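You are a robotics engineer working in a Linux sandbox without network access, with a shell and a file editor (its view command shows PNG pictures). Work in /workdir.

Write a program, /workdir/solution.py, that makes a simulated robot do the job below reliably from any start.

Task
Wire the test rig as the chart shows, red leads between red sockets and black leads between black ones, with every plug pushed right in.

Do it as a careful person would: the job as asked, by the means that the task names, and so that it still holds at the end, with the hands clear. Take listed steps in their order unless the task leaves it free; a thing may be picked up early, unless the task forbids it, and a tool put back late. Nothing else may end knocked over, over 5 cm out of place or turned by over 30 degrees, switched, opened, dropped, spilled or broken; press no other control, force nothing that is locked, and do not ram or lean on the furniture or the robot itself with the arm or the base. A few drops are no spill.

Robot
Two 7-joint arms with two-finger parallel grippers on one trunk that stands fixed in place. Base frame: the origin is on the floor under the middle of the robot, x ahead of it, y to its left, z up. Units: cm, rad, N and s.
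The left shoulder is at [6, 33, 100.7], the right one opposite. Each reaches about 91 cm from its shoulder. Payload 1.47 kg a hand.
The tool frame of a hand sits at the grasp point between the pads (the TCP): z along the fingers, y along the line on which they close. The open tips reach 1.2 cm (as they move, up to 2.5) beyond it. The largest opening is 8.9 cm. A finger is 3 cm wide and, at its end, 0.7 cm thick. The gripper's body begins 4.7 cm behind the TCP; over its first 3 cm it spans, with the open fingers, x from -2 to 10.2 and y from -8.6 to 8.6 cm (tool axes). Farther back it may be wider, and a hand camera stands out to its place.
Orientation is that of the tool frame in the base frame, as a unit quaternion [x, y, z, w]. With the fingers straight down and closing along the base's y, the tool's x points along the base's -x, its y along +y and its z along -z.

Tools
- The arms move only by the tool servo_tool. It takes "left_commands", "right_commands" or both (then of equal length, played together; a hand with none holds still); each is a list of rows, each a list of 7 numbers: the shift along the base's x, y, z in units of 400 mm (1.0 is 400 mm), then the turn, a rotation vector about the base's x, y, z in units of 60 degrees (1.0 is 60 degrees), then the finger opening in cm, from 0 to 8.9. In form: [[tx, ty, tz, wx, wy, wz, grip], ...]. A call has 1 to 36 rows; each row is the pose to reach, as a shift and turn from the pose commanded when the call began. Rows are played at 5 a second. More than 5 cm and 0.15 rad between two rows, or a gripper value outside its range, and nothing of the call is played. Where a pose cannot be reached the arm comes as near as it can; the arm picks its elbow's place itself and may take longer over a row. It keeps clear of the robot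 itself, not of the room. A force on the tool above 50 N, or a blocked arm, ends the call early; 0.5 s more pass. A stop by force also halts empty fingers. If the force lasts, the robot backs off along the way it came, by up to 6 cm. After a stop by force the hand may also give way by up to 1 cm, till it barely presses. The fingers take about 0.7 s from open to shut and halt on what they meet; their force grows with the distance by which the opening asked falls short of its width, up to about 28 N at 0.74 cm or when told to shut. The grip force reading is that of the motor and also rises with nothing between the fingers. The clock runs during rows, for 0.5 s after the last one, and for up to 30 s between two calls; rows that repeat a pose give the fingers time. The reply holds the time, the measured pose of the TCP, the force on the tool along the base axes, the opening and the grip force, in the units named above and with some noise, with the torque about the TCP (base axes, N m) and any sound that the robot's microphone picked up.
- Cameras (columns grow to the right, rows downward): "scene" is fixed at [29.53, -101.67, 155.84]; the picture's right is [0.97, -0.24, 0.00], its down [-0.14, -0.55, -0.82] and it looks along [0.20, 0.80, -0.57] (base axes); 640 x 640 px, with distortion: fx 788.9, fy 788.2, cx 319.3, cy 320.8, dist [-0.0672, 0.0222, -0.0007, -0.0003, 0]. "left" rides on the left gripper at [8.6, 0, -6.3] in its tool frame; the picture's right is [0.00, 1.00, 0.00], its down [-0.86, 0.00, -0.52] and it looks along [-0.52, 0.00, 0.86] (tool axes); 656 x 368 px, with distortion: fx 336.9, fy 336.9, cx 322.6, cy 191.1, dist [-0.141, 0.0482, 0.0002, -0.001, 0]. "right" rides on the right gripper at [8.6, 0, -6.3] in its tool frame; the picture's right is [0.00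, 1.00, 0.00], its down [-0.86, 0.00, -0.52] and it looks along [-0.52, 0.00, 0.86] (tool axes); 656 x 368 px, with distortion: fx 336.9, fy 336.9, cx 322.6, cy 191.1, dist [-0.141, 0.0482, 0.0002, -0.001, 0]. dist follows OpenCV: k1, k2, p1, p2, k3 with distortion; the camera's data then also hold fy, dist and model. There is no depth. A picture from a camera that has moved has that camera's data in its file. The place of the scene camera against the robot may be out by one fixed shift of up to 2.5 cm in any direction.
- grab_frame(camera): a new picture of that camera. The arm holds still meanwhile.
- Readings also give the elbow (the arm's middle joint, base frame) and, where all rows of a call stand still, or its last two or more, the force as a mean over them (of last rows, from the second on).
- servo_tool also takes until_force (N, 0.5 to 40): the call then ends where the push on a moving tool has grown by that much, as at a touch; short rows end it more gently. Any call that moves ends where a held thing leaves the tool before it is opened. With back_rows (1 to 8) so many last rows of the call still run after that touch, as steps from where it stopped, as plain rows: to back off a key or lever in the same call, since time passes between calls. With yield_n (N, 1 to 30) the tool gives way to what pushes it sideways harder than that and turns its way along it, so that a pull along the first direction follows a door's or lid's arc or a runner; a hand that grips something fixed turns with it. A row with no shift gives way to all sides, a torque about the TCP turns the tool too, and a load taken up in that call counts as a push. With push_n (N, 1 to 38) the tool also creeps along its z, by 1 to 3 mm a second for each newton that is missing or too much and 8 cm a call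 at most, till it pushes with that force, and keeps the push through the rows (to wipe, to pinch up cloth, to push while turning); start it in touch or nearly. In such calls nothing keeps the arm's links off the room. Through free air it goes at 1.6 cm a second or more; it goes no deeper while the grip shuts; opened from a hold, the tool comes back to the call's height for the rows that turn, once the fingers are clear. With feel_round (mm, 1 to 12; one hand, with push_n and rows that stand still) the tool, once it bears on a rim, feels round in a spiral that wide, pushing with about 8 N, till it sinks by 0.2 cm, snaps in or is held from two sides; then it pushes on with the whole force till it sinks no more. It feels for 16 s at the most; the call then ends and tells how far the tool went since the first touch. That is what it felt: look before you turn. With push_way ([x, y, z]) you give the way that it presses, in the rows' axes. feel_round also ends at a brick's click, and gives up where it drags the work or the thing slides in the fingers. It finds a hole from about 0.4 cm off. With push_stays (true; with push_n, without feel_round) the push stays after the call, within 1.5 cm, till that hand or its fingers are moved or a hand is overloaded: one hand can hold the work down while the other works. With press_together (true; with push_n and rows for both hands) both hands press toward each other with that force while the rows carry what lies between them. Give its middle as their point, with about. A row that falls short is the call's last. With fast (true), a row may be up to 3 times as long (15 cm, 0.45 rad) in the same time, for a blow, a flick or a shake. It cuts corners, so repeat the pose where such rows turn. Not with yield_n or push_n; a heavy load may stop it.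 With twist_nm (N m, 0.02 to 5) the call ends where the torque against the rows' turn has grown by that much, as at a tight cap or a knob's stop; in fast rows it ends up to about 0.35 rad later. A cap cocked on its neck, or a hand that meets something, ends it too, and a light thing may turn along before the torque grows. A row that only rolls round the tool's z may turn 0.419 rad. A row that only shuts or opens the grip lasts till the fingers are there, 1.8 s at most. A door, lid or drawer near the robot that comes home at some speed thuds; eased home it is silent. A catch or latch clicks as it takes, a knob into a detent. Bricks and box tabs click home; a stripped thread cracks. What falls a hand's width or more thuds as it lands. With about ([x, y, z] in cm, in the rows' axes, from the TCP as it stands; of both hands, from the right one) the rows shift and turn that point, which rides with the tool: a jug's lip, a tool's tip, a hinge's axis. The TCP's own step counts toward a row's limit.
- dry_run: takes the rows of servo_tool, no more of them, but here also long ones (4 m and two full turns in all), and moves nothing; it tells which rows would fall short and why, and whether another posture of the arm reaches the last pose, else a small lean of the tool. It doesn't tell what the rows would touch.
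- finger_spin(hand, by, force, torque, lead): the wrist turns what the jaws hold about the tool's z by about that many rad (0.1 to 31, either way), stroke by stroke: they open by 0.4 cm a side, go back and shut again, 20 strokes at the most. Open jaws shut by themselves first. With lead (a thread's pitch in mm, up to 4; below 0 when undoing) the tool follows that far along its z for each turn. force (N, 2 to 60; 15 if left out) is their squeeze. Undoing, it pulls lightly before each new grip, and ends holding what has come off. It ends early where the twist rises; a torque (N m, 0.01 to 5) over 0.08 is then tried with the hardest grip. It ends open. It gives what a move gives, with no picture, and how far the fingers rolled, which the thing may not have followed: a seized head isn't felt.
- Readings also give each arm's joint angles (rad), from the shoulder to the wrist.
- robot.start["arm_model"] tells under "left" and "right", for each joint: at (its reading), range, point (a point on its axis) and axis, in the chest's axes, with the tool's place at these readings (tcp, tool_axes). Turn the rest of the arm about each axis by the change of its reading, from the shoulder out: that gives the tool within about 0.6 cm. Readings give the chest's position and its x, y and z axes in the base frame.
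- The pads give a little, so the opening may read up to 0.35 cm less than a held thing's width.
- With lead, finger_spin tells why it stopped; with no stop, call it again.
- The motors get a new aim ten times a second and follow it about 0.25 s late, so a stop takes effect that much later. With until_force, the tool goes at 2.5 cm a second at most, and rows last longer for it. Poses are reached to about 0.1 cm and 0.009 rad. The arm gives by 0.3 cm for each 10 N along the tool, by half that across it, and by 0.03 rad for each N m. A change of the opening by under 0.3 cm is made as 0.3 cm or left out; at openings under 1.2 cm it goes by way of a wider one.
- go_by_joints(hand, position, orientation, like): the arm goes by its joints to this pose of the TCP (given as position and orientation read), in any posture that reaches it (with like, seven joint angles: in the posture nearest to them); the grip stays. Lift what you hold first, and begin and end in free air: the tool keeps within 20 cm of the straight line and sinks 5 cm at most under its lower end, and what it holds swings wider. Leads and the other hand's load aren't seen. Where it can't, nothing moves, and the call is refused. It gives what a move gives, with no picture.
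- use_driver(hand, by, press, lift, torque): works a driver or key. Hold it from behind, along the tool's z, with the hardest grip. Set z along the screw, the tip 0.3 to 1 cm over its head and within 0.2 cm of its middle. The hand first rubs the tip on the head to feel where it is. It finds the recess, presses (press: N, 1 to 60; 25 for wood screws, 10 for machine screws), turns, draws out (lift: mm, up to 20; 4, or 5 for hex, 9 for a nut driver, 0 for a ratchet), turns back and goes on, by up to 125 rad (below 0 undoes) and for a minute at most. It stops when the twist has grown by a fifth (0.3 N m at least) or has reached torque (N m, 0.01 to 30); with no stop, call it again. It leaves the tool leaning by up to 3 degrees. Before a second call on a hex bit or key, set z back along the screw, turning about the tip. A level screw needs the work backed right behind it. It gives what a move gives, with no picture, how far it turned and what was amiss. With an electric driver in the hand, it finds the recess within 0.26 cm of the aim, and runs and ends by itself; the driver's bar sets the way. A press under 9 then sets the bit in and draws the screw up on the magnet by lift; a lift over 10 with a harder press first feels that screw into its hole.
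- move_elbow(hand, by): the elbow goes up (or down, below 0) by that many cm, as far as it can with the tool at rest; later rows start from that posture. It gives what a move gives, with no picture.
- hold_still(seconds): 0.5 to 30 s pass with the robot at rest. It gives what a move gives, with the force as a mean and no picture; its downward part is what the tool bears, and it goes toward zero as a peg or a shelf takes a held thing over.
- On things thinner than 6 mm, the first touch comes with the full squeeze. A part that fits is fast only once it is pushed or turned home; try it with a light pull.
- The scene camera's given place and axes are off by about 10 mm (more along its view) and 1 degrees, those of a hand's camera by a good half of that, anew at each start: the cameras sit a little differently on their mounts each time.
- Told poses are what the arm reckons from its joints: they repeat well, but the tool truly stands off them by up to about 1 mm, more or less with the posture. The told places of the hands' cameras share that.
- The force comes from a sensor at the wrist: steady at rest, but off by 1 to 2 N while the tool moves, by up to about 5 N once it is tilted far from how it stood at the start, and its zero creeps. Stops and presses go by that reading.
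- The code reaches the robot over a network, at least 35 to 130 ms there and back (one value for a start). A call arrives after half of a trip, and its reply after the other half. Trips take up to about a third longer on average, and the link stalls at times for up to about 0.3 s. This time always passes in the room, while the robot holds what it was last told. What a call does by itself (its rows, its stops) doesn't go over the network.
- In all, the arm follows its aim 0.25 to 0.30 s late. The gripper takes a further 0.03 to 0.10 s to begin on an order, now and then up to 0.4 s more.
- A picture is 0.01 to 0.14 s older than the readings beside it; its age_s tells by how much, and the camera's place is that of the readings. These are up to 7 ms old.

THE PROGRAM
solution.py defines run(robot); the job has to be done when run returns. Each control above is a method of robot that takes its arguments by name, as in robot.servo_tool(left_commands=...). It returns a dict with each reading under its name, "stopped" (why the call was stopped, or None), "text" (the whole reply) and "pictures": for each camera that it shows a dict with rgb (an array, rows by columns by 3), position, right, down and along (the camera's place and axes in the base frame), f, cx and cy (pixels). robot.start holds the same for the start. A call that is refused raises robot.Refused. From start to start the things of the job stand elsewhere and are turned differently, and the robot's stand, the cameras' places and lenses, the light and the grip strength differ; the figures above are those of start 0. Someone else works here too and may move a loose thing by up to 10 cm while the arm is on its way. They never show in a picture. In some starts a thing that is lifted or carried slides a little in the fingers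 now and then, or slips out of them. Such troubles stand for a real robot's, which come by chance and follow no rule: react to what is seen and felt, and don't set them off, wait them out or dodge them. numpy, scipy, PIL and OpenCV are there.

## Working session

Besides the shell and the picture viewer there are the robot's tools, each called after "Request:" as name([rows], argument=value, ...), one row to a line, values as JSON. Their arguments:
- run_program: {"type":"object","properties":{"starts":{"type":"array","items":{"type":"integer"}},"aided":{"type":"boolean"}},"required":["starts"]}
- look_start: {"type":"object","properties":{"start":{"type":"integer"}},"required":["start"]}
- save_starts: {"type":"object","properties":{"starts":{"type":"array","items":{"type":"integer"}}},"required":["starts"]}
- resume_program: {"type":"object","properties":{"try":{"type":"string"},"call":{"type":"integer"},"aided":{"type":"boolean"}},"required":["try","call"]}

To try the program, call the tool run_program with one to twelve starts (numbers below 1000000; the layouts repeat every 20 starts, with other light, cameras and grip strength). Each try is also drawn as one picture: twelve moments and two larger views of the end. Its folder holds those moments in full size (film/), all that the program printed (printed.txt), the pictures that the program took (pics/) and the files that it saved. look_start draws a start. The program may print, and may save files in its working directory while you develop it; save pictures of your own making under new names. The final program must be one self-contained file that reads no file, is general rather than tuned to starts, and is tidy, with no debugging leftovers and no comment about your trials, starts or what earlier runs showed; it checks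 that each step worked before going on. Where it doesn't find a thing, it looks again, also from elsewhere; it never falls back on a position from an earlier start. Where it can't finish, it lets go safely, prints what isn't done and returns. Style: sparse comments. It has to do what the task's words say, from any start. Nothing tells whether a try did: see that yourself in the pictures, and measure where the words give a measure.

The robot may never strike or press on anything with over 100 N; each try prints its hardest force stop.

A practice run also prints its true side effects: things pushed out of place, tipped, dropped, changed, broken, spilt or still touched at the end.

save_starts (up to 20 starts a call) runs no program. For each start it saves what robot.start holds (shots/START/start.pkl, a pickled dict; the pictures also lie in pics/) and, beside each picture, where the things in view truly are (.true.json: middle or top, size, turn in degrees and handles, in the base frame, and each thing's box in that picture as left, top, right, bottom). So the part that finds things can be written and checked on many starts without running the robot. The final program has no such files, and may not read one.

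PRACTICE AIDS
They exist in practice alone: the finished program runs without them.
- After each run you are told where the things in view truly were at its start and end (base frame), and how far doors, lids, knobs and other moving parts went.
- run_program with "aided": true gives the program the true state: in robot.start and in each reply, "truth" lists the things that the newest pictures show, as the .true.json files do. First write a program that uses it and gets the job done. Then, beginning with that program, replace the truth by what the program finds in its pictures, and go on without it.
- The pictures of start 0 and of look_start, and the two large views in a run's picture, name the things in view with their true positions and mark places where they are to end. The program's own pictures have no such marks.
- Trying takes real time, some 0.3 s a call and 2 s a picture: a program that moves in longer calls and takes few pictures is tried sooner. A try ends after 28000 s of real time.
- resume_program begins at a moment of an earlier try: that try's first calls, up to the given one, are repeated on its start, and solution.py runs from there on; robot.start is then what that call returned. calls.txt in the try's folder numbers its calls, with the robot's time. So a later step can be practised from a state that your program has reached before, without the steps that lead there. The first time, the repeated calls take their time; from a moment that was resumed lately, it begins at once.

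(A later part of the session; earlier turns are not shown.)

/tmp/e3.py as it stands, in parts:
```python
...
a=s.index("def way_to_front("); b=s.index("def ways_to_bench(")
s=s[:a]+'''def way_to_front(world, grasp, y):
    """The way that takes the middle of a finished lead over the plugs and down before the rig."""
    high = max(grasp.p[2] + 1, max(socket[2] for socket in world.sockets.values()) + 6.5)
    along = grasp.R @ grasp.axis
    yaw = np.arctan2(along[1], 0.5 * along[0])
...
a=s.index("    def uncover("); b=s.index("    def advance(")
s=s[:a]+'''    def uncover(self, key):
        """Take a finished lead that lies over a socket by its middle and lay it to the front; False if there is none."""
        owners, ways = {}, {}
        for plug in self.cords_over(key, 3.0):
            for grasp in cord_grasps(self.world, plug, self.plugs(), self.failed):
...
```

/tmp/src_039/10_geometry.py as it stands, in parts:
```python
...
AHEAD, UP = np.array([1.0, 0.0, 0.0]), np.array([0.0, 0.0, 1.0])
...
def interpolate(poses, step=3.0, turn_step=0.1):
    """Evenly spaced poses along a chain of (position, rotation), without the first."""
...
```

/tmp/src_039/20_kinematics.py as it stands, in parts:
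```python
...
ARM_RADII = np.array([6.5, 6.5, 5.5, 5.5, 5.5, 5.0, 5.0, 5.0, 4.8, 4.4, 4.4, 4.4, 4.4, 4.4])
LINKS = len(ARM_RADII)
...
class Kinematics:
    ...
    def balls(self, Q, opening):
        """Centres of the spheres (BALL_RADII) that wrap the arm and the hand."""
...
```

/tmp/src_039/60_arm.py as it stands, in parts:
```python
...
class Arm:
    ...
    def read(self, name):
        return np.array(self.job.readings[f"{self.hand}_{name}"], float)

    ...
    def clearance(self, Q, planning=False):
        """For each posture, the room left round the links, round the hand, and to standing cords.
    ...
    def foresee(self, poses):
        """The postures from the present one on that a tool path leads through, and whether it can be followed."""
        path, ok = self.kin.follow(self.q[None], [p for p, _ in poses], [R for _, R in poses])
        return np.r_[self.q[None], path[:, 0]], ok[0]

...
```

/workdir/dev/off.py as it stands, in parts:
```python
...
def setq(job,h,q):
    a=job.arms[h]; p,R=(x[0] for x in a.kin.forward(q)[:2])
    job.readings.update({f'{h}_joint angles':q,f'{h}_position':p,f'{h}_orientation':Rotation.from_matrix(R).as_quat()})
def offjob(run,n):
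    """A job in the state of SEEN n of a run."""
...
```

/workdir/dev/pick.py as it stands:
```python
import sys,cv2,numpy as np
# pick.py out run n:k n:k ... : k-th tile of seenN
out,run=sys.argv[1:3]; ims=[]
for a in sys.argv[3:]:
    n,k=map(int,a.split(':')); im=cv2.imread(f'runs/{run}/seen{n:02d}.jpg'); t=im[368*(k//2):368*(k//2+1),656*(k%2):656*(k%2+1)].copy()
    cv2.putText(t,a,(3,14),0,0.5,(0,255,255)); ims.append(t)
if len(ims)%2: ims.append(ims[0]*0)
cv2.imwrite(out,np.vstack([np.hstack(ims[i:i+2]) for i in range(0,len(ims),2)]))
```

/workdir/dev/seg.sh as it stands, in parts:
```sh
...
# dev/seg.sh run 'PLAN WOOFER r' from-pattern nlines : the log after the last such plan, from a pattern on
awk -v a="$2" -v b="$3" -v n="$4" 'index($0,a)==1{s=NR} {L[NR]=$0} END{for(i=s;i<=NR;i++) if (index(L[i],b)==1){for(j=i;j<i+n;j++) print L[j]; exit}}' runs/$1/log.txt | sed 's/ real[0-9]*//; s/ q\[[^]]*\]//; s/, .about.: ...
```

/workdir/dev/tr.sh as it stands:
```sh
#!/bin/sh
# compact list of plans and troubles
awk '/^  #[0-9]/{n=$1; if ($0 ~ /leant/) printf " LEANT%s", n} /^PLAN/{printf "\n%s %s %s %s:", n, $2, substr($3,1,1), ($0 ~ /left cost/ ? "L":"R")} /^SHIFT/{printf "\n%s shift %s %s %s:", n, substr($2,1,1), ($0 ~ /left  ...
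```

Request:
run_program(starts=[201,204,208,209,210,211,213,214,215,216,217,218], aided=true)

```text
start 201: the program ran to its end; ended at 1203 s after 568 calls; force stops 0; side effects: none; picture: runs/039_start201/film.png
truly, at the start (base frame, cm): red test lead middle [38.6, 41.1, 74.3]; red banana plug middle [34.1, 52.9, 74.6], turned -174.0 degrees; red banana plug middle [38.3, 53.7, 74.6], turned -170.0 degrees; black test lead middle [42.6, 27.1, 74.3]; black banana plug middle [43.0, 39.8, 74.7], turned -85.0 degrees; black banana plug middle [47.4, 38.8, 74.6], turned 167.0 degrees; red test lead middle [45.7, -0.6, 74.3]; red banana plug middle [45.4, 10.9, 74.6], turned 174.0 degrees; red banana plug middle [49.6, 10.5, 74.6], turned 173.0 degrees; black test lead middle [30.2, 4.4, 73.8]; black banana plug middle [35.2, 16.1, 74.6], turned -34.0 degrees; black banana plug middle [38.6, 13.7, 74.6], turned -34.0 degrees; red test lead middle [36.6, -24.4, 74.3]; red banana plug middle [34.6, -11.9, 74.6], turned 142.0 degrees; red banana plug middle [38.8, -12.0, 74.6], turned 178.0 degrees; black test lead middle [46.5, -20.9, 74.3]
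truly, at the end (base frame, cm): red test lead middle [55.2, 31.3, 81.0]; red banana plug middle [58.4, 40.8, 81.3], turned 153.0 degrees; red banana plug middle [56.1, 27.2, 80.8], turned -62.0 degrees; black test lead middle [55.7, 29.2, 80.7]; black banana plug middle [59.4, 37.6, 81.3], turned 107.0 degrees; black banana plug middle [56.2, 23.8, 80.8], turned -62.0 degrees; red test lead middle [55.4, 3.6, 82.9]; red banana plug middle [56.4, 18.2, 80.8], turned 60.0 degrees; red banana plug middle [57.6, -5.5, 82.8], turned -44.0 degrees; black test lead middle [54.7, 2.0, 83.1]; black banana plug middle [57.3, -8.9, 82.8], turned 33.0 degrees; black banana plug middle [56.5, 14.8, 80.8], turned -143.0 degrees; red test lead middle [57.8, -6.5, 84.7]; red banana plug middle [56.7, 9.2, 80.8], turned 51.0 degrees; red banana plug middle [56.4, -19.0, 82.8], turned 13.0 degrees; black test lead middle [59.8, -8.1, 90.2]
verdict ok heights known 10 pushes 12 shifts 1 strokes 4 leant 0 troubles 1 guards 0 drawn 0

start 204: the program ran to its end; ended at 1604 s after 741 calls; force stops 0; side effects: none; picture: runs/039_start204/film.png
truly, at the start (base frame, cm): red test lead middle [43.7, 20.5, 74.3]; red banana plug middle [42.4, 33.1, 74.6], turned 139.0 degrees; red banana plug middle [46.6, 32.8, 74.6], turned 175.0 degrees; black test lead middle [53.5, 29.5, 74.3]; black banana plug middle [47.8, 40.8, 74.6], turned -165.0 degrees; black banana plug middle [51.8, 42.1, 74.6], turned -164.0 degrees; red test lead middle [59.4, -11.6, 74.3]; red banana plug middle [56.9, -1.9, 74.6], turned -143.0 degrees; red banana plug middle [60.2, 0.7, 74.6], turned -144.0 degrees; black test lead middle [54.0, -5.2, 74.3]; black banana plug middle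 [51.1, 6.7, 74.6], turned -168.0 degrees; black banana plug middle [55.2, 7.6, 74.6], turned -168.0 degrees; red test lead middle [44.9, -27.4, 74.3]; red banana plug middle [42.7, -15.0, 74.6], turned 144.0 degrees; red banana plug middle [46.9, -15.0, 74.6], turned 179.0 degrees; black test lead middle [57.9, -33.2, 74.3]
truly, at the end (base frame, cm): red test lead middle [65.4, 19.6, 81.1]; red banana plug middle [64.1, 29.8, 81.3], turned 110.0 degrees; red banana plug middle [67.7, 16.5, 80.8], turned 3.0 degrees; black test lead middle [60.2, 20.4, 85.9]; black banana plug middle [67.8, 13.1, 80.8], turned -82.0 degrees; black banana plug middle [64.2, 26.4, 81.3], turned 157.0 degrees; red test lead middle [65.9, -5.6, 83.0]; red banana plug middle [68.1, 7.5, 80.8], turned -8.0 degrees; red banana plug middle [67.3, -15.6, 82.8], turned -12.0 degrees; black test lead middle [65.8, -9.5, 82.7]; black banana plug middle [68.2, 4.1, 80.8], turned 74.0 degrees; black banana plug middle [67.3, -19.0, 82.8], turned -34.0 degrees; red test lead middle [68.4, -16.7, 84.9]; red banana plug middle [68.5, -1.5, 80.8], turned 55.0 degrees; red banana plug middle [67.4, -29.1, 82.8], turned -38.0 degrees; black test lead middle [67.6, -19.6, 85.3]
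verdict ok heights known 10 pushes 18 shifts 1 strokes 13 leant 0 troubles 3 guards 0 drawn 0

start 208: the program ran to its end; ended at 2745 s after 1298 calls; force stops 0; side effects: pressed on side walls with the arm or base; picture: runs/039_start208/film.png
truly, at the start (base frame, cm): red test lead middle [31.9, 39.7, 74.4]; red banana plug middle [28.0, 51.6, 74.6], turned -177.0 degrees; red banana plug middle [32.2, 52.4, 74.6], turned -170.0 degrees; black test lead middle [33.9, 34.3, 74.3]; black banana plug middle [37.5, 46.4, 74.7], turned -124.0 degrees; black banana plug middle [41.3, 44.5, 74.6], turned 154.0 degrees; red test lead middle [43.3, -4.9, 74.3]; red banana plug middle [38.8, 6.9, 74.6], turned 13.0 degrees; red banana plug middle [42.9, 7.8, 74.6], turned -170.0 degrees; black test lead middle [30.3, 2.1, 74.3]; black banana plug middle [29.8, 14.8, 74.6], turned 171.0 degrees; black banana plug middle [34.0, 14.2, 74.6], turned 172.0 degrees; red test lead middle [32.9, -28.4, 74.3]; red banana plug middle [31.4, -15.9, 74.6], turned 140.0 degrees; red banana plug middle [35.6, -16.1, 74.6], turned 176.0 degrees; black test lead middle [41.7, -20.2, 74.3]
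truly, at the end (base frame, cm): red test lead middle [48.4, 31.1, 80.3]; red banana plug middle [53.6, 40.6, 81.3], turned 6.0 degrees; red banana plug middle [50.6, 27.9, 80.8], turned -73.0 degrees; black test lead middle [47.5, 30.8, 81.5]; black banana plug middle [50.6, 24.4, 81.0], turned 64.0 degrees; black banana plug middle [53.8, 37.2, 81.3], turned -34.0 degrees; red test lead middle [50.2, 4.7, 84.2]; red banana plug middle [50.6, 18.9, 80.8], turned 75.0 degrees; red banana plug middle [53.0, -5.2, 82.8], turned -50.0 degrees; black test lead middle [50.8, 1.4, 83.4]; black banana plug middle [50.6, 15.4, 80.8], turned 112.0 degrees; black banana plug middle [52.3, -8.5, 82.8], turned -47.0 degrees; red test lead middle [49.9, -5.8, 83.6]; red banana plug middle [50.7, 9.9, 80.8], turned 66.0 degrees; red banana plug middle [50.2, -18.4, 82.8], turned -16.0 degrees; black test lead middle [48.7, -9.4, 83.1]
verdict ["HIGH ('IN', 'black') 0.2"] heights known 10 pushes 13 shifts 22 strokes 4 leant 6 troubles 17 guards 42 drawn 0

start 209: the program ran to its end; ended at 1765 s after 735 calls; force stops 0; side effects: none; picture: runs/039_start209/film.png
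truly, at the start (base frame, cm): red test lead middle [30.3, 17.0, 74.6]; red banana plug middle [25.6, 29.2, 74.6], turned -163.0 degrees; red banana plug middle [29.5, 29.1, 74.6], turned -164.0 degrees; black test lead middle [36.0, 16.5, 74.4]; black banana plug middle [37.1, 28.9, 74.6], turned 171.0 degrees; black banana plug middle [40.2, 28.5, 74.6], turned 167.0 degrees; red test lead middle [34.6, -10.5, 74.3]; red banana plug middle [32.7, 2.0, 74.6], turned 69.0 degrees; red banana plug middle [36.9, 1.9, 74.6], turned 177.0 degrees; black test lead middle [22.9, -4.5, 74.3]; black banana plug middle [25.0, 8.0, 74.6], turned -19.0 degrees; black banana plug middle [29.0, 6.6, 74.6], turned 162.0 degrees; red test lead middle [22.1, -33.6, 74.2]; red banana plug middle [24.6, -21.2, 74.6], turned -22.0 degrees; red banana plug middle [28.5, -22.8, 74.6], turned -22.0 degrees; black test lead middle [35.2, -27.5, 74.3]
truly, at the end (base frame, cm): red test lead middle [45.3, 21.3, 82.3]; red banana plug middle [48.1, 31.4, 81.3], turned 92.0 degrees; red banana plug middle [43.5, 17.9, 80.8], turned 37.0 degrees; black test lead middle [45.9, 18.3, 84.3]; black banana plug middle [43.5, 14.5, 80.8], turned -121.0 degrees; black banana plug middle [47.5, 28.0, 81.3], turned -118.0 degrees; red test lead middle [43.1, -4.9, 84.1]; red banana plug middle [43.4, 8.9, 80.8], turned 67.0 degrees; red banana plug middle [46.3, -13.8, 82.8], turned -23.0 degrees; black test lead middle [43.5, -8.6, 82.3]; black banana plug middle [43.3, 5.4, 80.8], turned 63.0 degrees; black banana plug middle [46.4, -17.2, 82.8], turned -42.0 degrees; red test lead middle [45.6, -15.0, 84.9]; red banana plug middle [43.2, -0.1, 80.8], turned 55.0 degrees; red banana plug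 middle [46.6, -27.3, 82.8], turned 8.0 degrees; black test lead middle [47.8, -16.4, 89.7]
verdict ok heights known 10 pushes 14 shifts 6 strokes 6 leant 0 troubles 3 guards 0 drawn 0

start 210: the program ran to its end; ended at 1428 s after 617 calls; force stops 0; side effects: none; picture: runs/039_start210/film.png
truly, at the start (base frame, cm): red test lead middle [23.6, 21.5, 74.3]; red banana plug middle [24.9, 34.1, 74.6], turned -12.0 degrees; red banana plug middle [29.0, 32.9, 74.6], turned 163.0 degrees; black test lead middle [35.6, 19.6, 74.3]; black banana plug middle [34.1, 31.6, 74.6], turned 177.0 degrees; black banana plug middle [38.3, 31.4, 74.6], turned 177.0 degrees; red test lead middle [39.0, -1.5, 74.3]; red banana plug middle [34.7, 10.3, 74.6], turned 11.0 degrees; red banana plug middle [38.9, 11.1, 74.6], turned -171.0 degrees; black test lead middle [31.0, -0.2, 74.3]; black banana plug middle [24.7, 10.7, 74.6], turned -161.0 degrees; black banana plug middle [28.6, 12.2, 74.6], turned -160.0 degrees; red test lead middle [27.2, -33.8, 74.4]; red banana plug middle [24.6, -21.4, 74.6], turned 5.0 degrees; red banana plug middle [27.9, -21.4, 74.6], turned -1.0 degrees; black test lead middle [31.3, -30.0, 74.3]
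truly, at the end (base frame, cm): red test lead middle [44.9, 19.7, 81.1]; red banana plug middle [45.5, 29.7, 81.3], turned 98.0 degrees; red banana plug middle [46.2, 17.2, 80.8], turned 16.0 degrees; black test lead middle [44.1, 17.3, 80.8]; black banana plug middle [46.2, 13.8, 80.8], turned 16.0 degrees; black banana plug middle [45.3, 26.3, 81.3], turned -126.0 degrees; red test lead middle [45.0, -5.4, 83.4]; red banana plug middle [46.2, 8.2, 80.8], turned 64.0 degrees; red banana plug middle [49.2, -14.8, 82.8], turned -57.0 degrees; black test lead middle [46.1, -9.5, 82.1]; black banana plug middle [46.2, 4.8, 80.8], turned 86.0 degrees; black banana plug middle [49.0, -18.1, 82.8], turned -72.0 degrees; red test lead middle [46.3, -16.4, 83.0]; red banana plug middle [46.2, -0.8, 80.8], turned 47.0 degrees; red banana plug middle [48.4, -28.2, 82.8], turned -9.0 degrees; black test lead middle [50.9, -17.3, 89.4]
verdict ok heights known 10 pushes 12 shifts 3 strokes 0 leant 0 troubles 3 guards 0 drawn 0

start 211: the program ran to its end; ended at 1470 s after 670 calls; force stops 0; side effects: none; picture: runs/039_start211/film.png
truly, at the start (base frame, cm): red test lead middle [38.6, 40.1, 74.3]; red banana plug middle [34.0, 51.9, 74.6], turned 155.0 degrees; red banana plug middle [38.1, 52.7, 74.6], turned -169.0 degrees; black test lead middle [47.0, 37.0, 74.3]; black banana plug middle [44.1, 49.3, 74.6], turned -178.0 degrees; black banana plug middle [48.3, 49.6, 74.6], turned -177.0 degrees; red test lead middle [44.7, 10.1, 74.3]; red banana plug middle [42.1, 22.5, 74.6], turned 104.0 degrees; red banana plug middle [46.3, 22.7, 74.6], turned -180.0 degrees; black test lead middle [39.2, 1.8, 74.3]; black banana plug middle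 [35.4, 13.9, 74.6], turned -175.0 degrees; black banana plug middle [39.5, 14.5, 74.6], turned -173.0 degrees; red test lead middle [46.0, -29.2, 74.3]; red banana plug middle [41.1, -17.5, 74.7], turned -65.0 degrees; red banana plug middle [45.2, -16.6, 74.7], turned 177.0 degrees; black test lead middle [40.6, -18.9, 74.3]
truly, at the end (base frame, cm): red test lead middle [56.7, 30.3, 80.3]; red banana plug middle [57.0, 39.9, 81.3], turned 101.0 degrees; red banana plug middle [60.1, 26.4, 80.8], turned -37.0 degrees; black test lead middle [64.9, 29.8, 88.1]; black banana plug middle [60.0, 23.0, 80.8], turned 51.0 degrees; black banana plug middle [57.3, 36.5, 81.3], turned 163.0 degrees; red test lead middle [57.8, 5.3, 82.9]; red banana plug middle [59.9, 17.4, 80.8], turned 96.0 degrees; red banana plug middle [58.5, -5.8, 82.8], turned -7.0 degrees; black test lead middle [56.8, 0.2, 82.3]; black banana plug middle [59.9, 14.0, 80.8], turned 36.0 degrees; black banana plug middle [58.1, -9.2, 82.8], turned 26.0 degrees; red test lead middle [58.5, -7.0, 84.8]; red banana plug middle [59.7, 8.4, 80.8], turned -3.0 degrees; red banana plug middle [56.7, -19.2, 82.8], turned -32.0 degrees; black test lead middle [56.2, -10.5, 84.1]
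verdict ok heights known 10 pushes 14 shifts 2 strokes 7 leant 0 troubles 2 guards 0 drawn 0

start 213: the program ran to its end; ended at 1624 s after 692 calls; force stops 0; side effects: none; picture: runs/039_start213/film.png
truly, at the start (base frame, cm): red test lead middle [23.9, 27.3, 74.3]; red banana plug middle [24.7, 39.9, 74.6], turned 130.0 degrees; red banana plug middle [28.8, 38.9, 74.6], turned 165.0 degrees; black test lead middle [31.1, 18.0, 74.3]; black banana plug middle [31.4, 30.7, 74.6], turned 167.0 degrees; black banana plug middle [35.5, 29.9, 74.6], turned 168.0 degrees; red test lead middle [39.1, -0.6, 74.3]; red banana plug middle [33.6, 10.7, 74.6], turned 158.0 degrees; red banana plug middle [37.6, 11.9, 74.6], turned -165.0 degrees; black test lead middle [23.0, -12.6, 74.3]; black banana plug middle [23.8, 0.0, 74.6], turned -10.0 degrees; black banana plug middle [27.9, -0.9, 74.6], turned 166.0 degrees; red test lead middle [25.1, -35.4, 74.4]; red banana plug middle [23.9, -22.8, 74.6], turned -5.0 degrees; red banana plug middle [27.9, -23.3, 74.6], turned -2.0 degrees; black test lead middle [30.9, -31.6, 74.4]
truly, at the end (base frame, cm): red test lead middle [44.8, 21.0, 81.0]; red banana plug middle [43.7, 31.1, 81.3], turned 97.0 degrees; red banana plug middle [47.9, 18.5, 80.8], turned 11.0 degrees; black test lead middle [45.2, 18.2, 81.9]; black banana plug middle [47.8, 15.1, 80.8], turned 11.0 degrees; black banana plug middle [43.6, 27.7, 81.3], turned -124.0 degrees; red test lead middle [48.4, -4.1, 83.5]; red banana plug middle [47.5, 9.5, 80.8], turned 62.0 degrees; red banana plug middle [45.0, -14.5, 82.8], turned -35.0 degrees; black test lead middle [43.4, -7.8, 81.3]; black banana plug middle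 [47.4, 6.1, 80.8], turned 49.0 degrees; black banana plug middle [44.9, -17.9, 82.8], turned -1.0 degrees; red test lead middle [45.6, -15.3, 85.7]; red banana plug middle [47.1, 0.5, 80.8], turned 95.0 degrees; red banana plug middle [44.8, -28.0, 82.8], turned -3.0 degrees; black test lead middle [44.4, -18.8, 85.5]
verdict ok heights known 10 pushes 12 shifts 3 strokes 4 leant 0 troubles 4 guards 0 drawn 0

start 214: the program ran to its end; ended at 1763 s after 805 calls; force stops 0; side effects: none; picture: runs/039_start214/film.png
truly, at the start (base frame, cm): red test lead middle [42.5, 33.8, 74.3]; red banana plug middle [40.3, 46.2, 74.6], turned 56.0 degrees; red banana plug middle [44.5, 46.2, 74.6], turned 179.0 degrees; black test lead middle [50.1, 29.9, 74.4]; black banana plug middle [48.6, 41.0, 74.6], turned 169.0 degrees; black banana plug middle [52.7, 40.3, 74.6], turned -10.0 degrees; red test lead middle [52.5, 1.7, 74.4]; red banana plug middle [50.2, 15.0, 74.6], turned 1.0 degrees; red banana plug middle [56.0, 13.2, 74.6], turned -178.0 degrees; black test lead middle [55.5, 10.8, 74.3]; black banana plug middle [50.3, 22.1, 74.6], turned -172.0 degrees; black banana plug middle [54.4, 23.6, 74.6], turned -164.0 degrees; red test lead middle [43.0, -25.9, 74.3]; red banana plug middle [40.3, -13.5, 74.6], turned 146.0 degrees; red banana plug middle [44.5, -13.3, 74.6], turned -179.0 degrees; black test lead middle [57.1, -25.2, 74.3]
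truly, at the end (base frame, cm): red test lead middle [60.8, 30.6, 81.1]; red banana plug middle [59.1, 40.3, 81.3], turned 106.0 degrees; red banana plug middle [65.1, 27.2, 80.8], turned 16.0 degrees; black test lead middle [60.8, 30.5, 82.0]; black banana plug middle [65.1, 23.8, 80.8], turned 49.0 degrees; black banana plug middle [59.0, 36.9, 81.3], turned 23.0 degrees; red test lead middle [63.8, 5.9, 84.2]; red banana plug middle [65.0, 18.2, 80.8], turned 67.0 degrees; red banana plug middle [63.2, -4.4, 82.8], turned -27.0 degrees; black test lead middle [62.6, 3.7, 83.0]; black banana plug middle [65.0, 14.8, 80.8], turned 65.0 degrees; black banana plug middle [63.4, -7.8, 82.8], turned 17.0 degrees; red test lead middle [64.6, -6.3, 84.7]; red banana plug middle [64.9, 9.2, 80.8], turned 59.0 degrees; red banana plug middle [64.0, -17.9, 82.8], turned 25.0 degrees; black test lead middle [64.5, -9.3, 85.1]
verdict ok heights known 10 pushes 16 shifts 5 strokes 14 leant 0 troubles 2 guards 0 drawn 0

start 215: the program ran to its end; ended at 1656 s after 756 calls; force stops 0; side effects: none; picture: runs/039_start215/film.png
truly, at the start (base frame, cm): red test lead middle [36.5, 17.5, 74.3]; red banana plug middle [36.0, 29.5, 74.6], turned 167.0 degrees; red banana plug middle [40.1, 28.7, 74.6], turned -10.0 degrees; black test lead middle [46.7, 26.6, 74.3]; black banana plug middle [43.3, 38.8, 74.6], turned -176.0 degrees; black banana plug middle [47.5, 39.3, 74.6], turned -175.0 degrees; red test lead middle [50.9, 0.1, 74.3]; red banana plug middle [46.3, 11.8, 74.6], turned 155.0 degrees; red banana plug middle [50.4, 12.7, 74.6], turned -169.0 degrees; black test lead middle [34.7, -3.2, 74.3]; black banana plug middle [33.2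, 9.4, 74.6], turned -1.0 degrees; black banana plug middle [37.4, 9.2, 74.6], turned 177.0 degrees; red test lead middle [33.9, -35.0, 74.3]; red banana plug middle [33.0, -22.4, 74.6], turned 137.0 degrees; red banana plug middle [37.2, -22.9, 74.6], turned 173.0 degrees; black test lead middle [43.1, -31.8, 74.3]
truly, at the end (base frame, cm): red test lead middle [57.1, 16.7, 82.7]; red banana plug middle [59.7, 29.8, 81.3], turned 108.0 degrees; red banana plug middle [57.8, 16.3, 80.8], turned -17.0 degrees; black test lead middle [56.8, 17.0, 81.4]; black banana plug middle [60.0, 26.4, 81.3], turned 71.0 degrees; black banana plug middle [57.8, 13.0, 80.8], turned 23.0 degrees; red test lead middle [57.9, -7.4, 85.0]; red banana plug middle [57.9, 7.3, 80.8], turned -171.0 degrees; red banana plug middle [53.7, -15.0, 82.8], turned -59.0 degrees; black test lead middle [53.2, -9.6, 82.1]; black banana plug middle [57.9, 3.9, 80.8], turned 24.0 degrees; black banana plug middle [53.7, -18.4, 82.8], turned -38.0 degrees; red test lead middle [56.1, -16.4, 85.1]; red banana plug middle [58.0, -1.7, 80.8], turned 45.0 degrees; red banana plug middle [53.9, -28.5, 82.8], turned -37.0 degrees; black test lead middle [51.7, -18.4, 85.1]
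verdict ok heights known 10 pushes 14 shifts 5 strokes 12 leant 0 troubles 2 guards 8 drawn 0

start 216: the program ran to its end; ended at 2842 s after 1298 calls; force stops 0; side effects: none; picture: runs/039_start216/film.png
truly, at the start (base frame, cm): red test lead middle [47.7, 23.9, 74.3]; red banana plug middle [46.0, 36.4, 74.6], turned 84.0 degrees; red banana plug middle [50.2, 36.2, 74.6], turned 176.0 degrees; black test lead middle [55.4, 36.3, 74.3]; black banana plug middle [48.6, 47.0, 74.6], turned -158.0 degrees; black banana plug middle [52.5, 48.6, 74.6], turned -157.0 degrees; red test lead middle [50.8, 5.7, 74.3]; red banana plug middle [48.0, 18.5, 74.6], turned 178.0 degrees; red banana plug middle [52.4, 17.7, 74.6], turned -171.0 degrees; black test lead middle [50.4, -1.5, 74.4]; black banana plug middle [41.7, 7.9, 74.6], turned 34.0 degrees; black banana plug middle [45.4, 10.0, 74.7], turned 23.0 degrees; red test lead middle [36.0, -30.5, 74.0]; red banana plug middle [40.3, -18.6, 74.6], turned -31.0 degrees; red banana plug middle [43.9, -20.8, 74.6], turned -30.0 degrees; black test lead middle [52.9, -24.8, 74.3]
truly, at the end (base frame, cm): red test lead middle [60.5, 24.7, 81.7]; red banana plug middle [61.7, 34.9, 81.3], turned 108.0 degrees; red banana plug middle [61.0, 22.0, 80.8], turned 17.0 degrees; black test lead middle [59.3, 27.1, 82.0]; black banana plug middle [61.0, 18.6, 80.8], turned -21.0 degrees; black banana plug middle [62.2, 31.6, 81.3], turned 143.0 degrees; red test lead middle [57.8, 1.8, 89.6]; red banana plug middle [61.0, 13.0, 80.8], turned -158.0 degrees; red banana plug middle [59.9, -10.8, 82.8], turned -2.0 degrees; black test lead middle [56.0, -3.6, 82.1]; black banana plug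 middle [60.0, -14.2, 82.8], turned -35.0 degrees; black banana plug middle [61.0, 9.6, 80.9], turned 176.0 degrees; red test lead middle [61.0, -10.6, 85.1]; red banana plug middle [61.0, 4.0, 80.8], turned 53.0 degrees; red banana plug middle [60.0, -24.3, 82.8], turned -17.0 degrees; black test lead middle [57.0, -14.4, 84.5]
verdict ok heights known 10 pushes 20 shifts 20 strokes 24 leant 0 troubles 14 guards 0 drawn 9

start 217: the program ran to its end; ended at 1646 s after 742 calls; force stops 0; side effects: none; picture: runs/039_start217/film.png
truly, at the start (base frame, cm): red test lead middle [35.7, 20.0, 74.3]; red banana plug middle [34.6, 32.6, 74.6], turned 138.0 degrees; red banana plug middle [38.8, 32.3, 74.6], turned 174.0 degrees; black test lead middle [44.5, 27.7, 74.3]; black banana plug middle [43.3, 40.2, 74.6], turned 174.0 degrees; black banana plug middle [47.5, 40.0, 74.6], turned 175.0 degrees; red test lead middle [40.9, -11.7, 74.3]; red banana plug middle [42.9, 0.8, 74.6], turned 161.0 degrees; red banana plug middle [46.9, -0.5, 74.6], turned 160.0 degrees; black test lead middle [43.0, 3.0, 74.3]; black banana plug middle [45.7, 12.3, 74.6], turned -169.0 degrees; black banana plug middle [49.8, 13.1, 74.6], turned -169.0 degrees; red test lead middle [38.5, -34.2, 74.3]; red banana plug middle [35.8, -21.8, 74.6], turned 126.0 degrees; red banana plug middle [40.0, -21.6, 74.6], turned -178.0 degrees; black test lead middle [43.3, -27.0, 74.3]
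truly, at the end (base frame, cm): red test lead middle [55.1, 20.6, 81.1]; red banana plug middle [58.5, 30.8, 81.3], turned 86.0 degrees; red banana plug middle [56.2, 17.2, 80.8], turned 52.0 degrees; black test lead middle [64.6, 18.8, 85.5]; black banana plug middle [56.2, 13.8, 80.8], turned 36.0 degrees; black banana plug middle [59.5, 27.5, 81.3], turned 58.0 degrees; red test lead middle [53.6, -4.7, 82.8]; red banana plug middle [56.2, 8.2, 80.8], turned 52.0 degrees; red banana plug middle [54.6, -15.4, 82.8], turned -12.0 degrees; black test lead middle [57.1, -7.0, 86.1]; black banana plug middle [56.2, 4.8, 80.8], turned -28.0 degrees; black banana plug middle [55.0, -18.7, 82.8], turned -15.0 degrees; red test lead middle [55.9, -16.6, 84.5]; red banana plug middle [56.5, -28.7, 82.8], turned 24.0 degrees; red banana plug middle [56.2, -0.8, 80.8], turned -132.0 degrees; black test lead middle [55.2, -20.1, 84.1]
verdict ok heights known 10 pushes 15 shifts 5 strokes 14 leant 0 troubles 1 guards 0 drawn 0

start 218: the program ran to its end; ended at 1173 s after 525 calls; force stops 0; side effects: none; picture: runs/039_start218/film.png
truly, at the start (base frame, cm): red test lead middle [33.4, 35.2, 74.3]; red banana plug middle [35.3, 47.7, 74.6], turned -17.0 degrees; red banana plug middle [39.3, 46.4, 74.6], turned 160.0 degrees; black test lead middle [43.4, 36.2, 74.3]; black banana plug middle [43.4, 48.8, 74.6], turned 169.0 degrees; black banana plug middle [47.6, 48.1, 74.6], turned 170.0 degrees; red test lead middle [46.7, 9.2, 74.3]; red banana plug middle [44.1, 21.6, 74.6], turned 145.0 degrees; red banana plug middle [48.3, 21.7, 74.6], turned -179.0 degrees; black test lead middle [32.0, 7.9, 74.2]; black banana plug middle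 [33.4, 20.4, 74.6], turned -17.0 degrees; black banana plug middle [37.4, 19.2, 74.6], turned -17.0 degrees; red test lead middle [39.1, -25.4, 74.4]; red banana plug middle [33.0, -14.2, 74.6], turned 15.0 degrees; red banana plug middle [37.2, -13.0, 74.6], turned 19.0 degrees; black test lead middle [41.8, -23.7, 75.3]
truly, at the end (base frame, cm): red test lead middle [55.8, 31.8, 80.6]; red banana plug middle [55.6, 41.0, 81.3], turned 156.0 degrees; red banana plug middle [57.5, 27.1, 80.8], turned -41.0 degrees; black test lead middle [63.9, 31.3, 85.8]; black banana plug middle [57.2, 23.7, 80.8], turned 51.0 degrees; black banana plug middle [56.0, 37.6, 81.3], turned 52.0 degrees; red test lead middle [54.8, 4.7, 82.6]; red banana plug middle [56.7, 18.1, 80.8], turned 51.0 degrees; red banana plug middle [57.2, -5.4, 82.8], turned 16.0 degrees; black test lead middle [55.1, 0.5, 83.4]; black banana plug middle [56.3, 14.7, 80.8], turned 39.0 degrees; black banana plug middle [57.3, -8.8, 82.8], turned 37.0 degrees; red test lead middle [55.4, -5.9, 84.2]; red banana plug middle [55.8, 9.2, 80.8], turned 61.0 degrees; red banana plug middle [57.4, -18.9, 82.8], turned 12.0 degrees; black test lead middle [55.3, -9.6, 85.1]
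verdict ok heights known 10 pushes 12 shifts 2 strokes 0 leant 0 troubles 0 guards 0 drawn 0
```

```bash
cd /workdir; sh dev/tr.sh 039_start208 | cut -c1-210; grep -n "SURVEY" runs/039_start208/log.txt | cut -c1-100; grep -n "leant" runs/039_start208/log.txt | cut -c1-330
```

```text
 s1
#24 TWEETER r L: 1.46~~~~ 1.82! s2
#93 HIGH r R: 1.86! s3
#125 shift b R ends: s4
#157 WOOFER b R: 1.92! s5
#191 LOW b R: 1.93! s6
#228 shift b R ends: s7
#256 shift b R ends: s8
#286 TWEETER b R: 1.89! s9
#321 HIGH b R: 1.66! s10
#354 WOOFER r R: 1.86! s11
#387 LOW r R: 1.86! s12
#423 IN r L: 1.79! s13
#458 OUT r L: 1.76! s14
#496 shift b L cord: s15
#522 IN b L: [#557 a plug could not be carried to its socket (stopped i] s16
#568 IN b L: 1.50! s17
#601 shift b L cord: s18 [#631 the other end of a black lead was not found] s19 [#639 the other end of a black lead was not found] s20 [#647 the other end of a black lead was not found] s21
#656 shift b L cord: s22
#691 shift b L barrel: [#703 a plug is no longer where it was seen] s23 [#730 the other end of a black lead was not found] s24
#739 shift b L cord: s25
#776 shift b L barrel: [#787 the fingers closed to 0.0 cm, which is not the width] LEANT#789 s26
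#813 shift b L barrel: [#828 the fingers closed to 0.0 cm, which is not the width] s27
#844 shift b L barrel: [#855 the fingers closed to 0.0 cm, which is not the width] LEANT#857 s28
#881 shift b L barrel: [#896 the fingers closed to 0.0 cm, which is not the width] s29
#912 shift b L barrel: [#923 the fingers closed to 0.0 cm, which is not the width] LEANT#925 s30
#949 shift b L barrel: [#964 the fingers closed to 0.0 cm, which is not the width] s31
#980 shift b L barrel: [#991 the fingers closed to 0.0 cm, which is not the width] LEANT#993 s32
#1016 shift b L barrel: [#1031 the fingers closed to 0.0 cm, which is not the width] s33
#1047 shift b L barrel: [#1058 the fingers closed to 0.0 cm, which is not the width] LEANT#1060 LEANT#1061 s34
#1084 shift b L barrel: [#1099 the fingers closed to 0.0 cm, which is not the width] s35 [#1115 the other end of a black lead was not found] s36
#1123 shift b L cord: s37
#1155 shift b L cord: s38
#1183 shift b L cord: s39
#1211 shift b L cord: s40
#1239 OUT b R: 1.85! s41 s42 s43
25:SURVEY (59.20411139445143,) 74.07241746460987 [0.15 0.4  1.15 0.01 0.   0.01] [ 0.48 -0.1   1.08 
1204:  #789 servo left n8 {'until_force': 5.0} t1810.2 real3182 p[44.25, 40.76, 89.27] F[0.1, -0.1, 0.1] w1.87 q[ 0.76 -0.61 -0.96  2.72  1.97 -0.07  2.52]  stopped in row 6 (left hand): the arm was blocked (forearm on something outside); the commanded pose is now th ['the left forearm leant on something, up to 22 N']
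1295:  #857 servo left n9 {'until_force': 5.0} t1920.9 real3269 p[43.8, 40.59, 89.34] F[0.6, -0.3, 0.4] w1.87 q[ 0.74 -0.62 -0.94  2.72  2.01 -0.08  2.48]  stopped in row 7 (left hand): the arm was blocked (forearm on something outside); the commanded pose is now th ['the left forearm leant on something, up to 84 N']
1386:  #925 servo left n8 {'until_force': 5.0} t2031.5 real3342 p[44.21, 40.88, 88.49] F[0.4, 0.2, 0.5] w1.87 q[ 0.79 -0.59 -1.01  2.7   2.04 -0.07  2.44]  stopped in row 6 (left hand): the arm was blocked (forearm on something outside); the commanded pose is now th ['the left forearm leant on something, up to 106 N']
1477:  #993 servo left n8 {'until_force': 5.0} t2143.7 real3415 p[44.47, 42.03, 88.84] F[0.3, -0.1, 0.4] w1.87 q[ 0.78 -0.64 -1.02  2.74  1.77 -0.06  2.69]  stopped in row 6 (left hand): the arm was blocked (forearm on something outside); the commanded pose is now th ['the left forearm leant on something, up to 27 N']
1567:  #1060 servo left n8 {'until_force': 5.0} t2251.5 real3486 p[43.97, 41.66, 88.16] F[-0.9, -0.7, -0.1] w1.87 q[ 0.84 -0.66 -1.09  2.7   1.96 -0.11  2.45]  stopped in row 5 (left hand): the arm was blocked (forearm on something outside); the commanded pose is now th ['the left forearm leant on something, up to 85 N']
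1568:  #1061 servo left n4 {'until_force': 5.0} t2254.2 real3487 p[44.09, 40.69, 86.13] F[-0.1, 0.1, 0.2] w1.87 q[ 0.77 -0.46 -1.04  2.72  2.08  0.09  2.4 ]   ['the left forearm leant on something, up to 71 N']
```

```bash
cd /workdir; sed -n '/^SEEN 25 /,/^SEEN 26 /p' runs/039_start208/log.txt | sed 's/real[0-9]* //; s/ F\[[^]]*\]//' | cut -c1-200 | head -44; python dev/pick.py v/b.png 039_start208 18:1 22:1 25:1 26:2
```

```text
SEEN 25 views 4 bench 74.07
      0 IN b[50.64 24.53 81.25][-0. -0. -1.]0.80 mate 1 3.4 cord 46 gap 1.4 
      1  b[48.98 40.93 75.65][ 0.21  0.87 -0.45]0.73 mate 0 3.4 cord 46 gap 1.2 
   option 0.00 OUT b[48.98 40.93 75.65][ 0.21  0.87 -0.45]0.73 None
SHIFT b[48.98 40.93 75.65][ 0.21  0.87 -0.45]0.73 left cost 7.79 grasp 7.31 barrel retreat [-0.7   0.46  0.55] axis [-0.96  0.    0.28] centre [-0.4  -0.    2.72] open 1.9
  #777 servo left n1  t1788.4 p[30.21, 17.23, 100.71] w1.87 q[-0.11 -1.26  0.97  2.66  0.25  1.16  1.27]   
  #778 go_by left n0  t1789.8 p[35.9, 15.49, 101.22] w1.87 q[-0.08 -0.93  0.45  2.72  0.73  0.93  1.72] dq 0.01  
  #779 go_by left n0  t1791.2 p[44.18, 27.11, 98.06] w1.87 q[-0.06 -0.6  -0.07  2.79  1.23  0.72  2.16] dq 0.01  
  #780 go_by left n0  t1792.6 p[39.29, 46.16, 83.56] w1.87 q[-0.03 -0.27 -0.58  2.86  1.72  0.49  2.61] dq 0.01  
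  #781 look left 842_left.png
  #782 servo left n3 {'until_force': 4} t1796.3 p[44.65, 42.6, 79.59] w1.87 q[ 0.09  0.04 -0.48  2.72  2.14  0.6   2.4 ]   
  #783 look left 844_left.png
NEAR b[48.98 40.93 75.65][ 0.21  0.87 -0.45]0.73 -> None
  #784 servo left n6 {'until_force': 3} t1799.2 p[46.95, 41.16, 77.57] w1.87 q[ 0.12  0.17 -0.44  2.65  2.25  0.65  2.37]   
TOUCH False [0.07 0.15 0.  ]
  #785 servo left n1  t1800.2 p[46.95, 41.17, 77.57] w0.0 q[ 0.12  0.17 -0.44  2.65  2.25  0.65  2.37]   
  #786 servo left n1  t1801.3 p[46.95, 41.17, 77.57] w1.87 q[ 0.12  0.17 -0.44  2.65  2.25  0.65  2.37]   
  #787 servo left n2 {'until_force': 5} t1803.9 p[44.37, 41.97, 81.76] w1.87 q[ 0.09 -0.07 -0.46  2.75  2.09  0.52  2.47]   
OUT-IN, black: the fingers closed to 0.0 cm, which is not the width of the barrel
  #788 servo left n1 {'until_force': 5.0} t1804.7 p[44.36, 41.96, 81.74] w1.87 q[ 0.09 -0.07 -0.46  2.75  2.09  0.52  2.47]   
  #789 servo left n8 {'until_force': 5.0} t1810.2 p[44.25, 40.76, 89.27] w1.87 q[ 0.76 -0.61 -0.96  2.72  1.97 -0.07  2.52]  stopped in row 6 (left hand): the arm was blocked (forearm on something out
  #790 servo left n4 {'until_force': 5.0} t1811.6 p[44.26, 41.09, 87.36] w1.87 q[ 0.72 -0.5  -0.98  2.72  2.02  0.06  2.47]   
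GUARD [ 2.67  1.38 -0.16 -2.04]
  #791 servo left n1 {'until_force': 5.0} t1812.5 p[44.3, 41.07, 87.4] w1.87 q[ 0.72 -0.5  -0.98  2.72  2.02  0.06  2.47]   
  #792 servo left n3 {'until_force': 5.0} t1814.8 p[40.28, 41.07, 87.4] w1.87 q[ 0.62 -0.7  -0.93  2.84  1.98 -0.06  2.43]   
GUARD [ 0.77 -0.94 -2.64 -3.8  -4.59 -5.16]
  #793 servo left n1 {'until_force': 5.0} t1815.6 p[40.3, 41.03, 87.39] w1.87 q[ 0.62 -0.7  -0.93  2.84  1.98 -0.06  2.43]   
  #794 servo left n2 {'until_force': 5.0} t1817.5 p[38.2, 40.48, 85.27] w1.87 q[ 0.5  -0.65 -0.89  2.91  2.04  0.04  2.35]   
GUARD [ 2.5   1.24 -0.29 -1.9  -3.03 -3.81]
  #795 servo left n1 {'until_force': 5.0} t1818.3 p[38.22, 40.48, 85.29] w1.87 q[ 0.5  -0.65 -0.89  2.91  2.04  0.04  2.35]   
  #796 servo left n2 {'until_force': 5.0} t1820.2 p[40.3, 41.03, 87.4] w1.87 q[ 0.62 -0.7  -0.93  2.84  1.98 -0.06  2.44]   
GUARD [ 0.81 -1.2  -3.01 -4.16 -4.92 -5.46 -5.88]
  #797 servo left n1 {'until_force': 5.0} t1821.0 p[40.29, 41.01, 87.39] w1.87 q[ 0.62 -0.7  -0.93  2.84  1.98 -0.06  2.44]   
GUARD [ 0.84 -0.11 -1.15 -2.13 -2.8  -3.13 -3.15]
  #798 servo left n1 {'until_force': 5.0} t1821.9 p[40.29, 41.01, 87.39] w1.87 q[ 0.62 -0.7  -0.93  2.84  1.98 -0.06  2.44]   
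  #799 servo left n2 {'until_force': 5.0} t1823.4 p[41.77, 40.64, 86.1] w1.87 q[ 0.6  -0.52 -0.92  2.8   2.06  0.1   2.4 ]   
GUARD [ 3.3   2.13  0.47 -1.48 -3.12 -4.2 ]
  #800 servo left n1 {'until_force': 5.0} t1824.2 p[41.74, 40.63, 86.09] w1.87 q[ 0.6  -0.52 -0.92  2.81  2.06  0.1   2.4 ]   
  #801 servo left n1 {'until_force': 5.0} t1825.1 p[41.75, 40.63, 86.09] w1.87 q[ 0.6  -0.52 -0.92  2.81  2.06  0.1   2.4 ]   
GUARD [ 3.3   2.13  0.47 -1.48 -3.12 -4.21 -4.95]
  #802 servo left n1 {'until_force': 5.0} t1826.0 p[41.75, 40.64, 86.09] w1.87 q[ 0.6  -0.52 -0.92  2.81  2.06  0.1   2.4 ]   
  #803 servo left n1  t1827.4 p[41.75, 40.63, 86.09] w8.89 q[ 0.6  -0.52 -0.92  2.81  2.06  0.1   2.4 ]   
  #804 go_by left n0  t1829.4 p[45.51, 26.47, 99.62] w8.89 q[ 0.46 -0.67 -0.52  2.8   1.24  0.49  2.22] dq 0.04  
  #805 go_by left n0  t1831.1 p[35.82, 19.98, 99.71] w8.89 q[ 0.37 -0.86 -0.18  2.8   0.39  0.85  2.04] dq 0.02  
```

View /workdir/v/b.png

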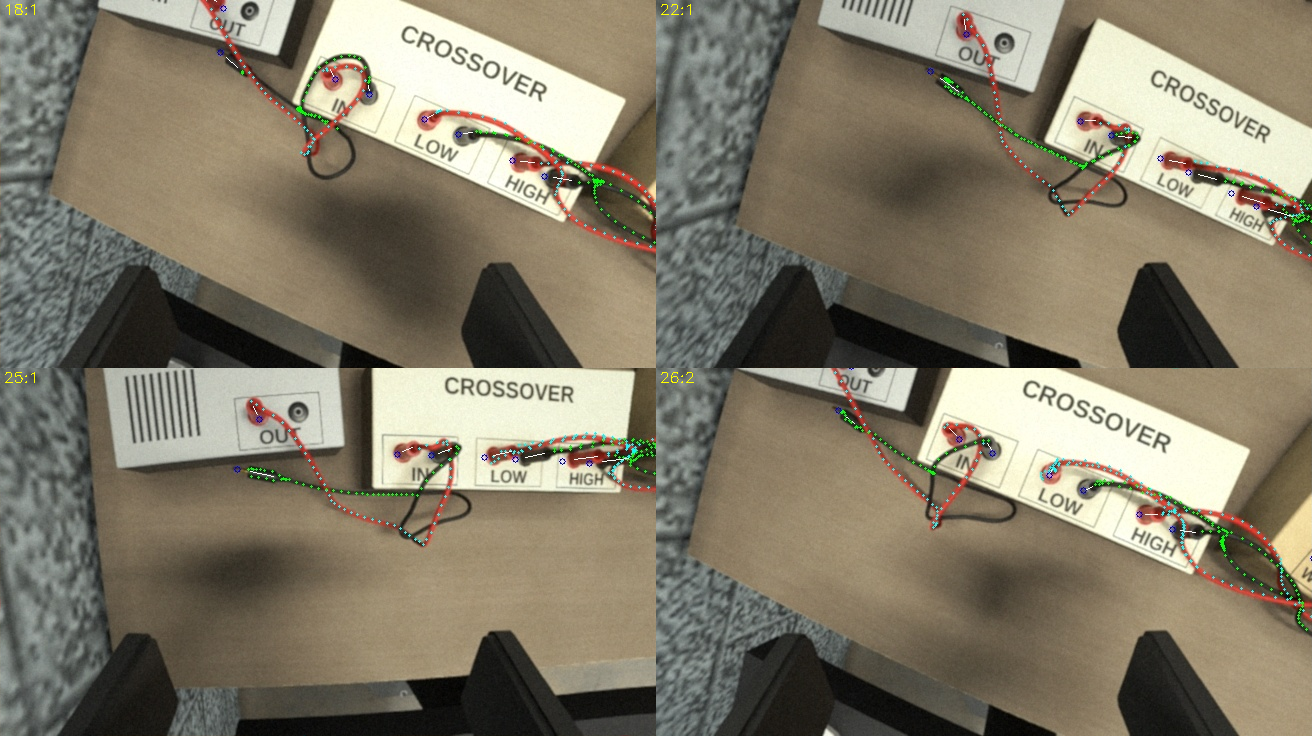

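```bash
cd /workdir; export OMP_NUM_THREADS=1 OPENBLAS_NUM_THREADS=1; cat > /tmp/w.py <<'E'
exec(open('/workdir/dev/off.py').read())
job,st=offjob('runs/039_start208',25); a=job.left; print('wall',job.world.wall,a.kin.low,a.kin.high)
setq(job,'left',np.array([0.09,-0.07,-0.46,2.75,2.09,0.52,2.47])); p,R=a.pose
path,ok=a.foresee(interpolate([a.pose,(p+11*UP,R)],1.5)); print(np.c_[path,a.clearance(path)[0]])
for q in ([0.76,-0.61,-0.96,2.72,1.97,-0.07,2.52],[0.74,-0.62,-0.94,2.72,2.01,-0.08,2.48],[0.79,-0.59,-1.01,2.7,2.04,-0.07,2.44],[0.72,-0.5,-0.98,2.72,2.02,0.06,2.47]):
    q=np.array(q); b=a.kin.balls(q,2)[0]; print(a.clearance(q[None])[0],(b[:LINKS,1]+ARM_RADII).round(1))
E
python /tmp/w.py; sed -n '/^SEEN 16 /,/^SEEN 17 /p' runs/039_start208/log.txt | sed 's/real[0-9]* //; s/ q\[[^]]*\]//' | grep -E -A6 "^HELD" | cut -c1-150 | head -24; grep -B1 "^HELD" runs/039_start208/log.txt | grep look | tail -3; python /tmp/cov.py | grep 039_ | cut -c1-80
```

```text
wall 58.70411139445143 [-3.05 -2.02 -3.05 -0.05 -3.05 -1.66 -3.05] [3.05 2.06 3.05 3.16 3.05 3.11 3.05]
[[ 0.09 -0.07 -0.46  2.75  2.09  0.52  2.47  7.35]
 [ 0.1  -0.13 -0.45  2.76  2.04  0.47  2.53  7.35]
 [ 0.1  -0.19 -0.45  2.76  1.98  0.43  2.59  7.35]
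 [ 0.11 -0.25 -0.44  2.77  1.91  0.38  2.67  7.35]
 [ 0.12 -0.31 -0.43  2.78  1.84  0.34  2.76  7.35]
 [ 0.12 -0.36 -0.43  2.79  1.74  0.3   2.86  7.35]
 [ 0.13 -0.42 -0.42  2.8   1.63  0.27  2.98  7.35]
 [ 0.12 -0.47 -0.4   2.82  1.5   0.25  3.12  7.35]
 [ 0.09 -0.52 -0.37  2.83  1.37  0.25  3.26  7.35]]
[0.65] [45.3 48.7 58.1 48.8 57.5 52.1 50.6 49.1 47.1 45.  42.1 47.9 50.1 49. ]
[0.71] [45.2 48.7 58.  48.8 57.4 52.  50.6 49.1 47.2 45.1 42.1 48.  49.9 48.9]
[0.6] [45.3 48.7 58.1 48.9 57.7 52.4 51.  49.5 47.7 45.6 42.5 48.7 50.2 49.2]
[2.62] [44.1 46.9 56.1 46.6 55.9 50.6 49.6 48.6 47.3 45.7 42.7 48.8 50.5 49.5]
HELD [ 0.    0.02 -0.08] [-0.99  0.    0.12] 0.03 [0.89 0.75 0.73] [0. 0. 0.] 0.0
  #587 servo left n19 {'until_force': 4} t1403.6 p[49.33, 23.43, 83.72] F[0.4, 0.1, 1.0] w1.28  stopped in row 9 (left hand): the force on the tool ch
FIRST [-0.05 -0.02  0.14]
  #588 servo left n8 {'push_n': 22, 'feel_round': 5, 'about': [1.7030784685500362, 1.0830712378192402, -2.925321249542023]} t1407.8 p[49.28, 23.27, 82
PUSHED 1.50 True
  #589 servo left n1  t1408.8 p[49.27, 23.27, 82.03] F[0.7, 0.1, 1.5] w1.87   
  #590 servo left n2 {'until_force': 4} t1410.5 p[47.05, 21.91, 82.32] F[0.9, 0.0, 0.9] w1.87   
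  #479 look left 530_left.png
  #586 look left 641_left.png
  #1261 look right 983_left.png
['039_start201', 5, 'WOOFERr', 0.7, 0.6, 'TWEETERr', '!']
['039_start204', 6, 'WOOFERb', 0.5, 0.5, 'TWEETERr', 'x!']
['039_start204', 11, 'WOOFERr', 1.0, 1.7, 'TWEETERb', 'x!']
['039_start209', 12, 'WOOFERr', 0.6, 0.3, 'TWEETERr', 'x!']
['039_start210', 7, 'HIGHb', 1.4, 1.1, 'WOOFERr', '!']
['039_start211', 6, 'WOOFERb', 1.3, 0.3, 'TWEETERr', '!']
['039_start211', 9, 'HIGHb', 0.7, 1.1, 'WOOFERr', '!']
['039_start213', 3, 'WOOFERr', 0.5, 0.1, 'TWEETERr', '!']
['039_start213', 5, 'WOOFERb', 1.2, 0.1, 'HIGHr', '!']
['039_start214', 11, 'WOOFERb', 1.0, 0.2, 'TWEETERr', '!']
['039_start215', 3, 'WOOFERb', 0.9, 0.6, 'TWEETERr', '!']
['039_start215', 7, 'LOWr', 3.9, 3.9, 'WOOFERb', 'xx!']
['039_start215', 17, 'INb', 0.9, 0.8, 'INr', '!']
['039_start216', 3, 'WOOFERb', 0.7, 0.7, 'TWEETERr', 'x!']
['039_start216', 5, 'HIGHb', 2.8, 4.8, 'WOOFERb', 'xxx']
['039_start216', 26, 'WOOFERr', 1.7, 0.1, 'TWEETERr', 'xx!']
['039_start216', 34, 'OUTb', 2.3, 3.6, 'INr', 'xx!']
['039_start217', 7, 'WOOFERr', 0.8, 0.4, 'TWEETERr', '!']
['039_start217', 12, 'WOOFERb', 1.4, 0.2, 'HIGHr', 'xx!']
```

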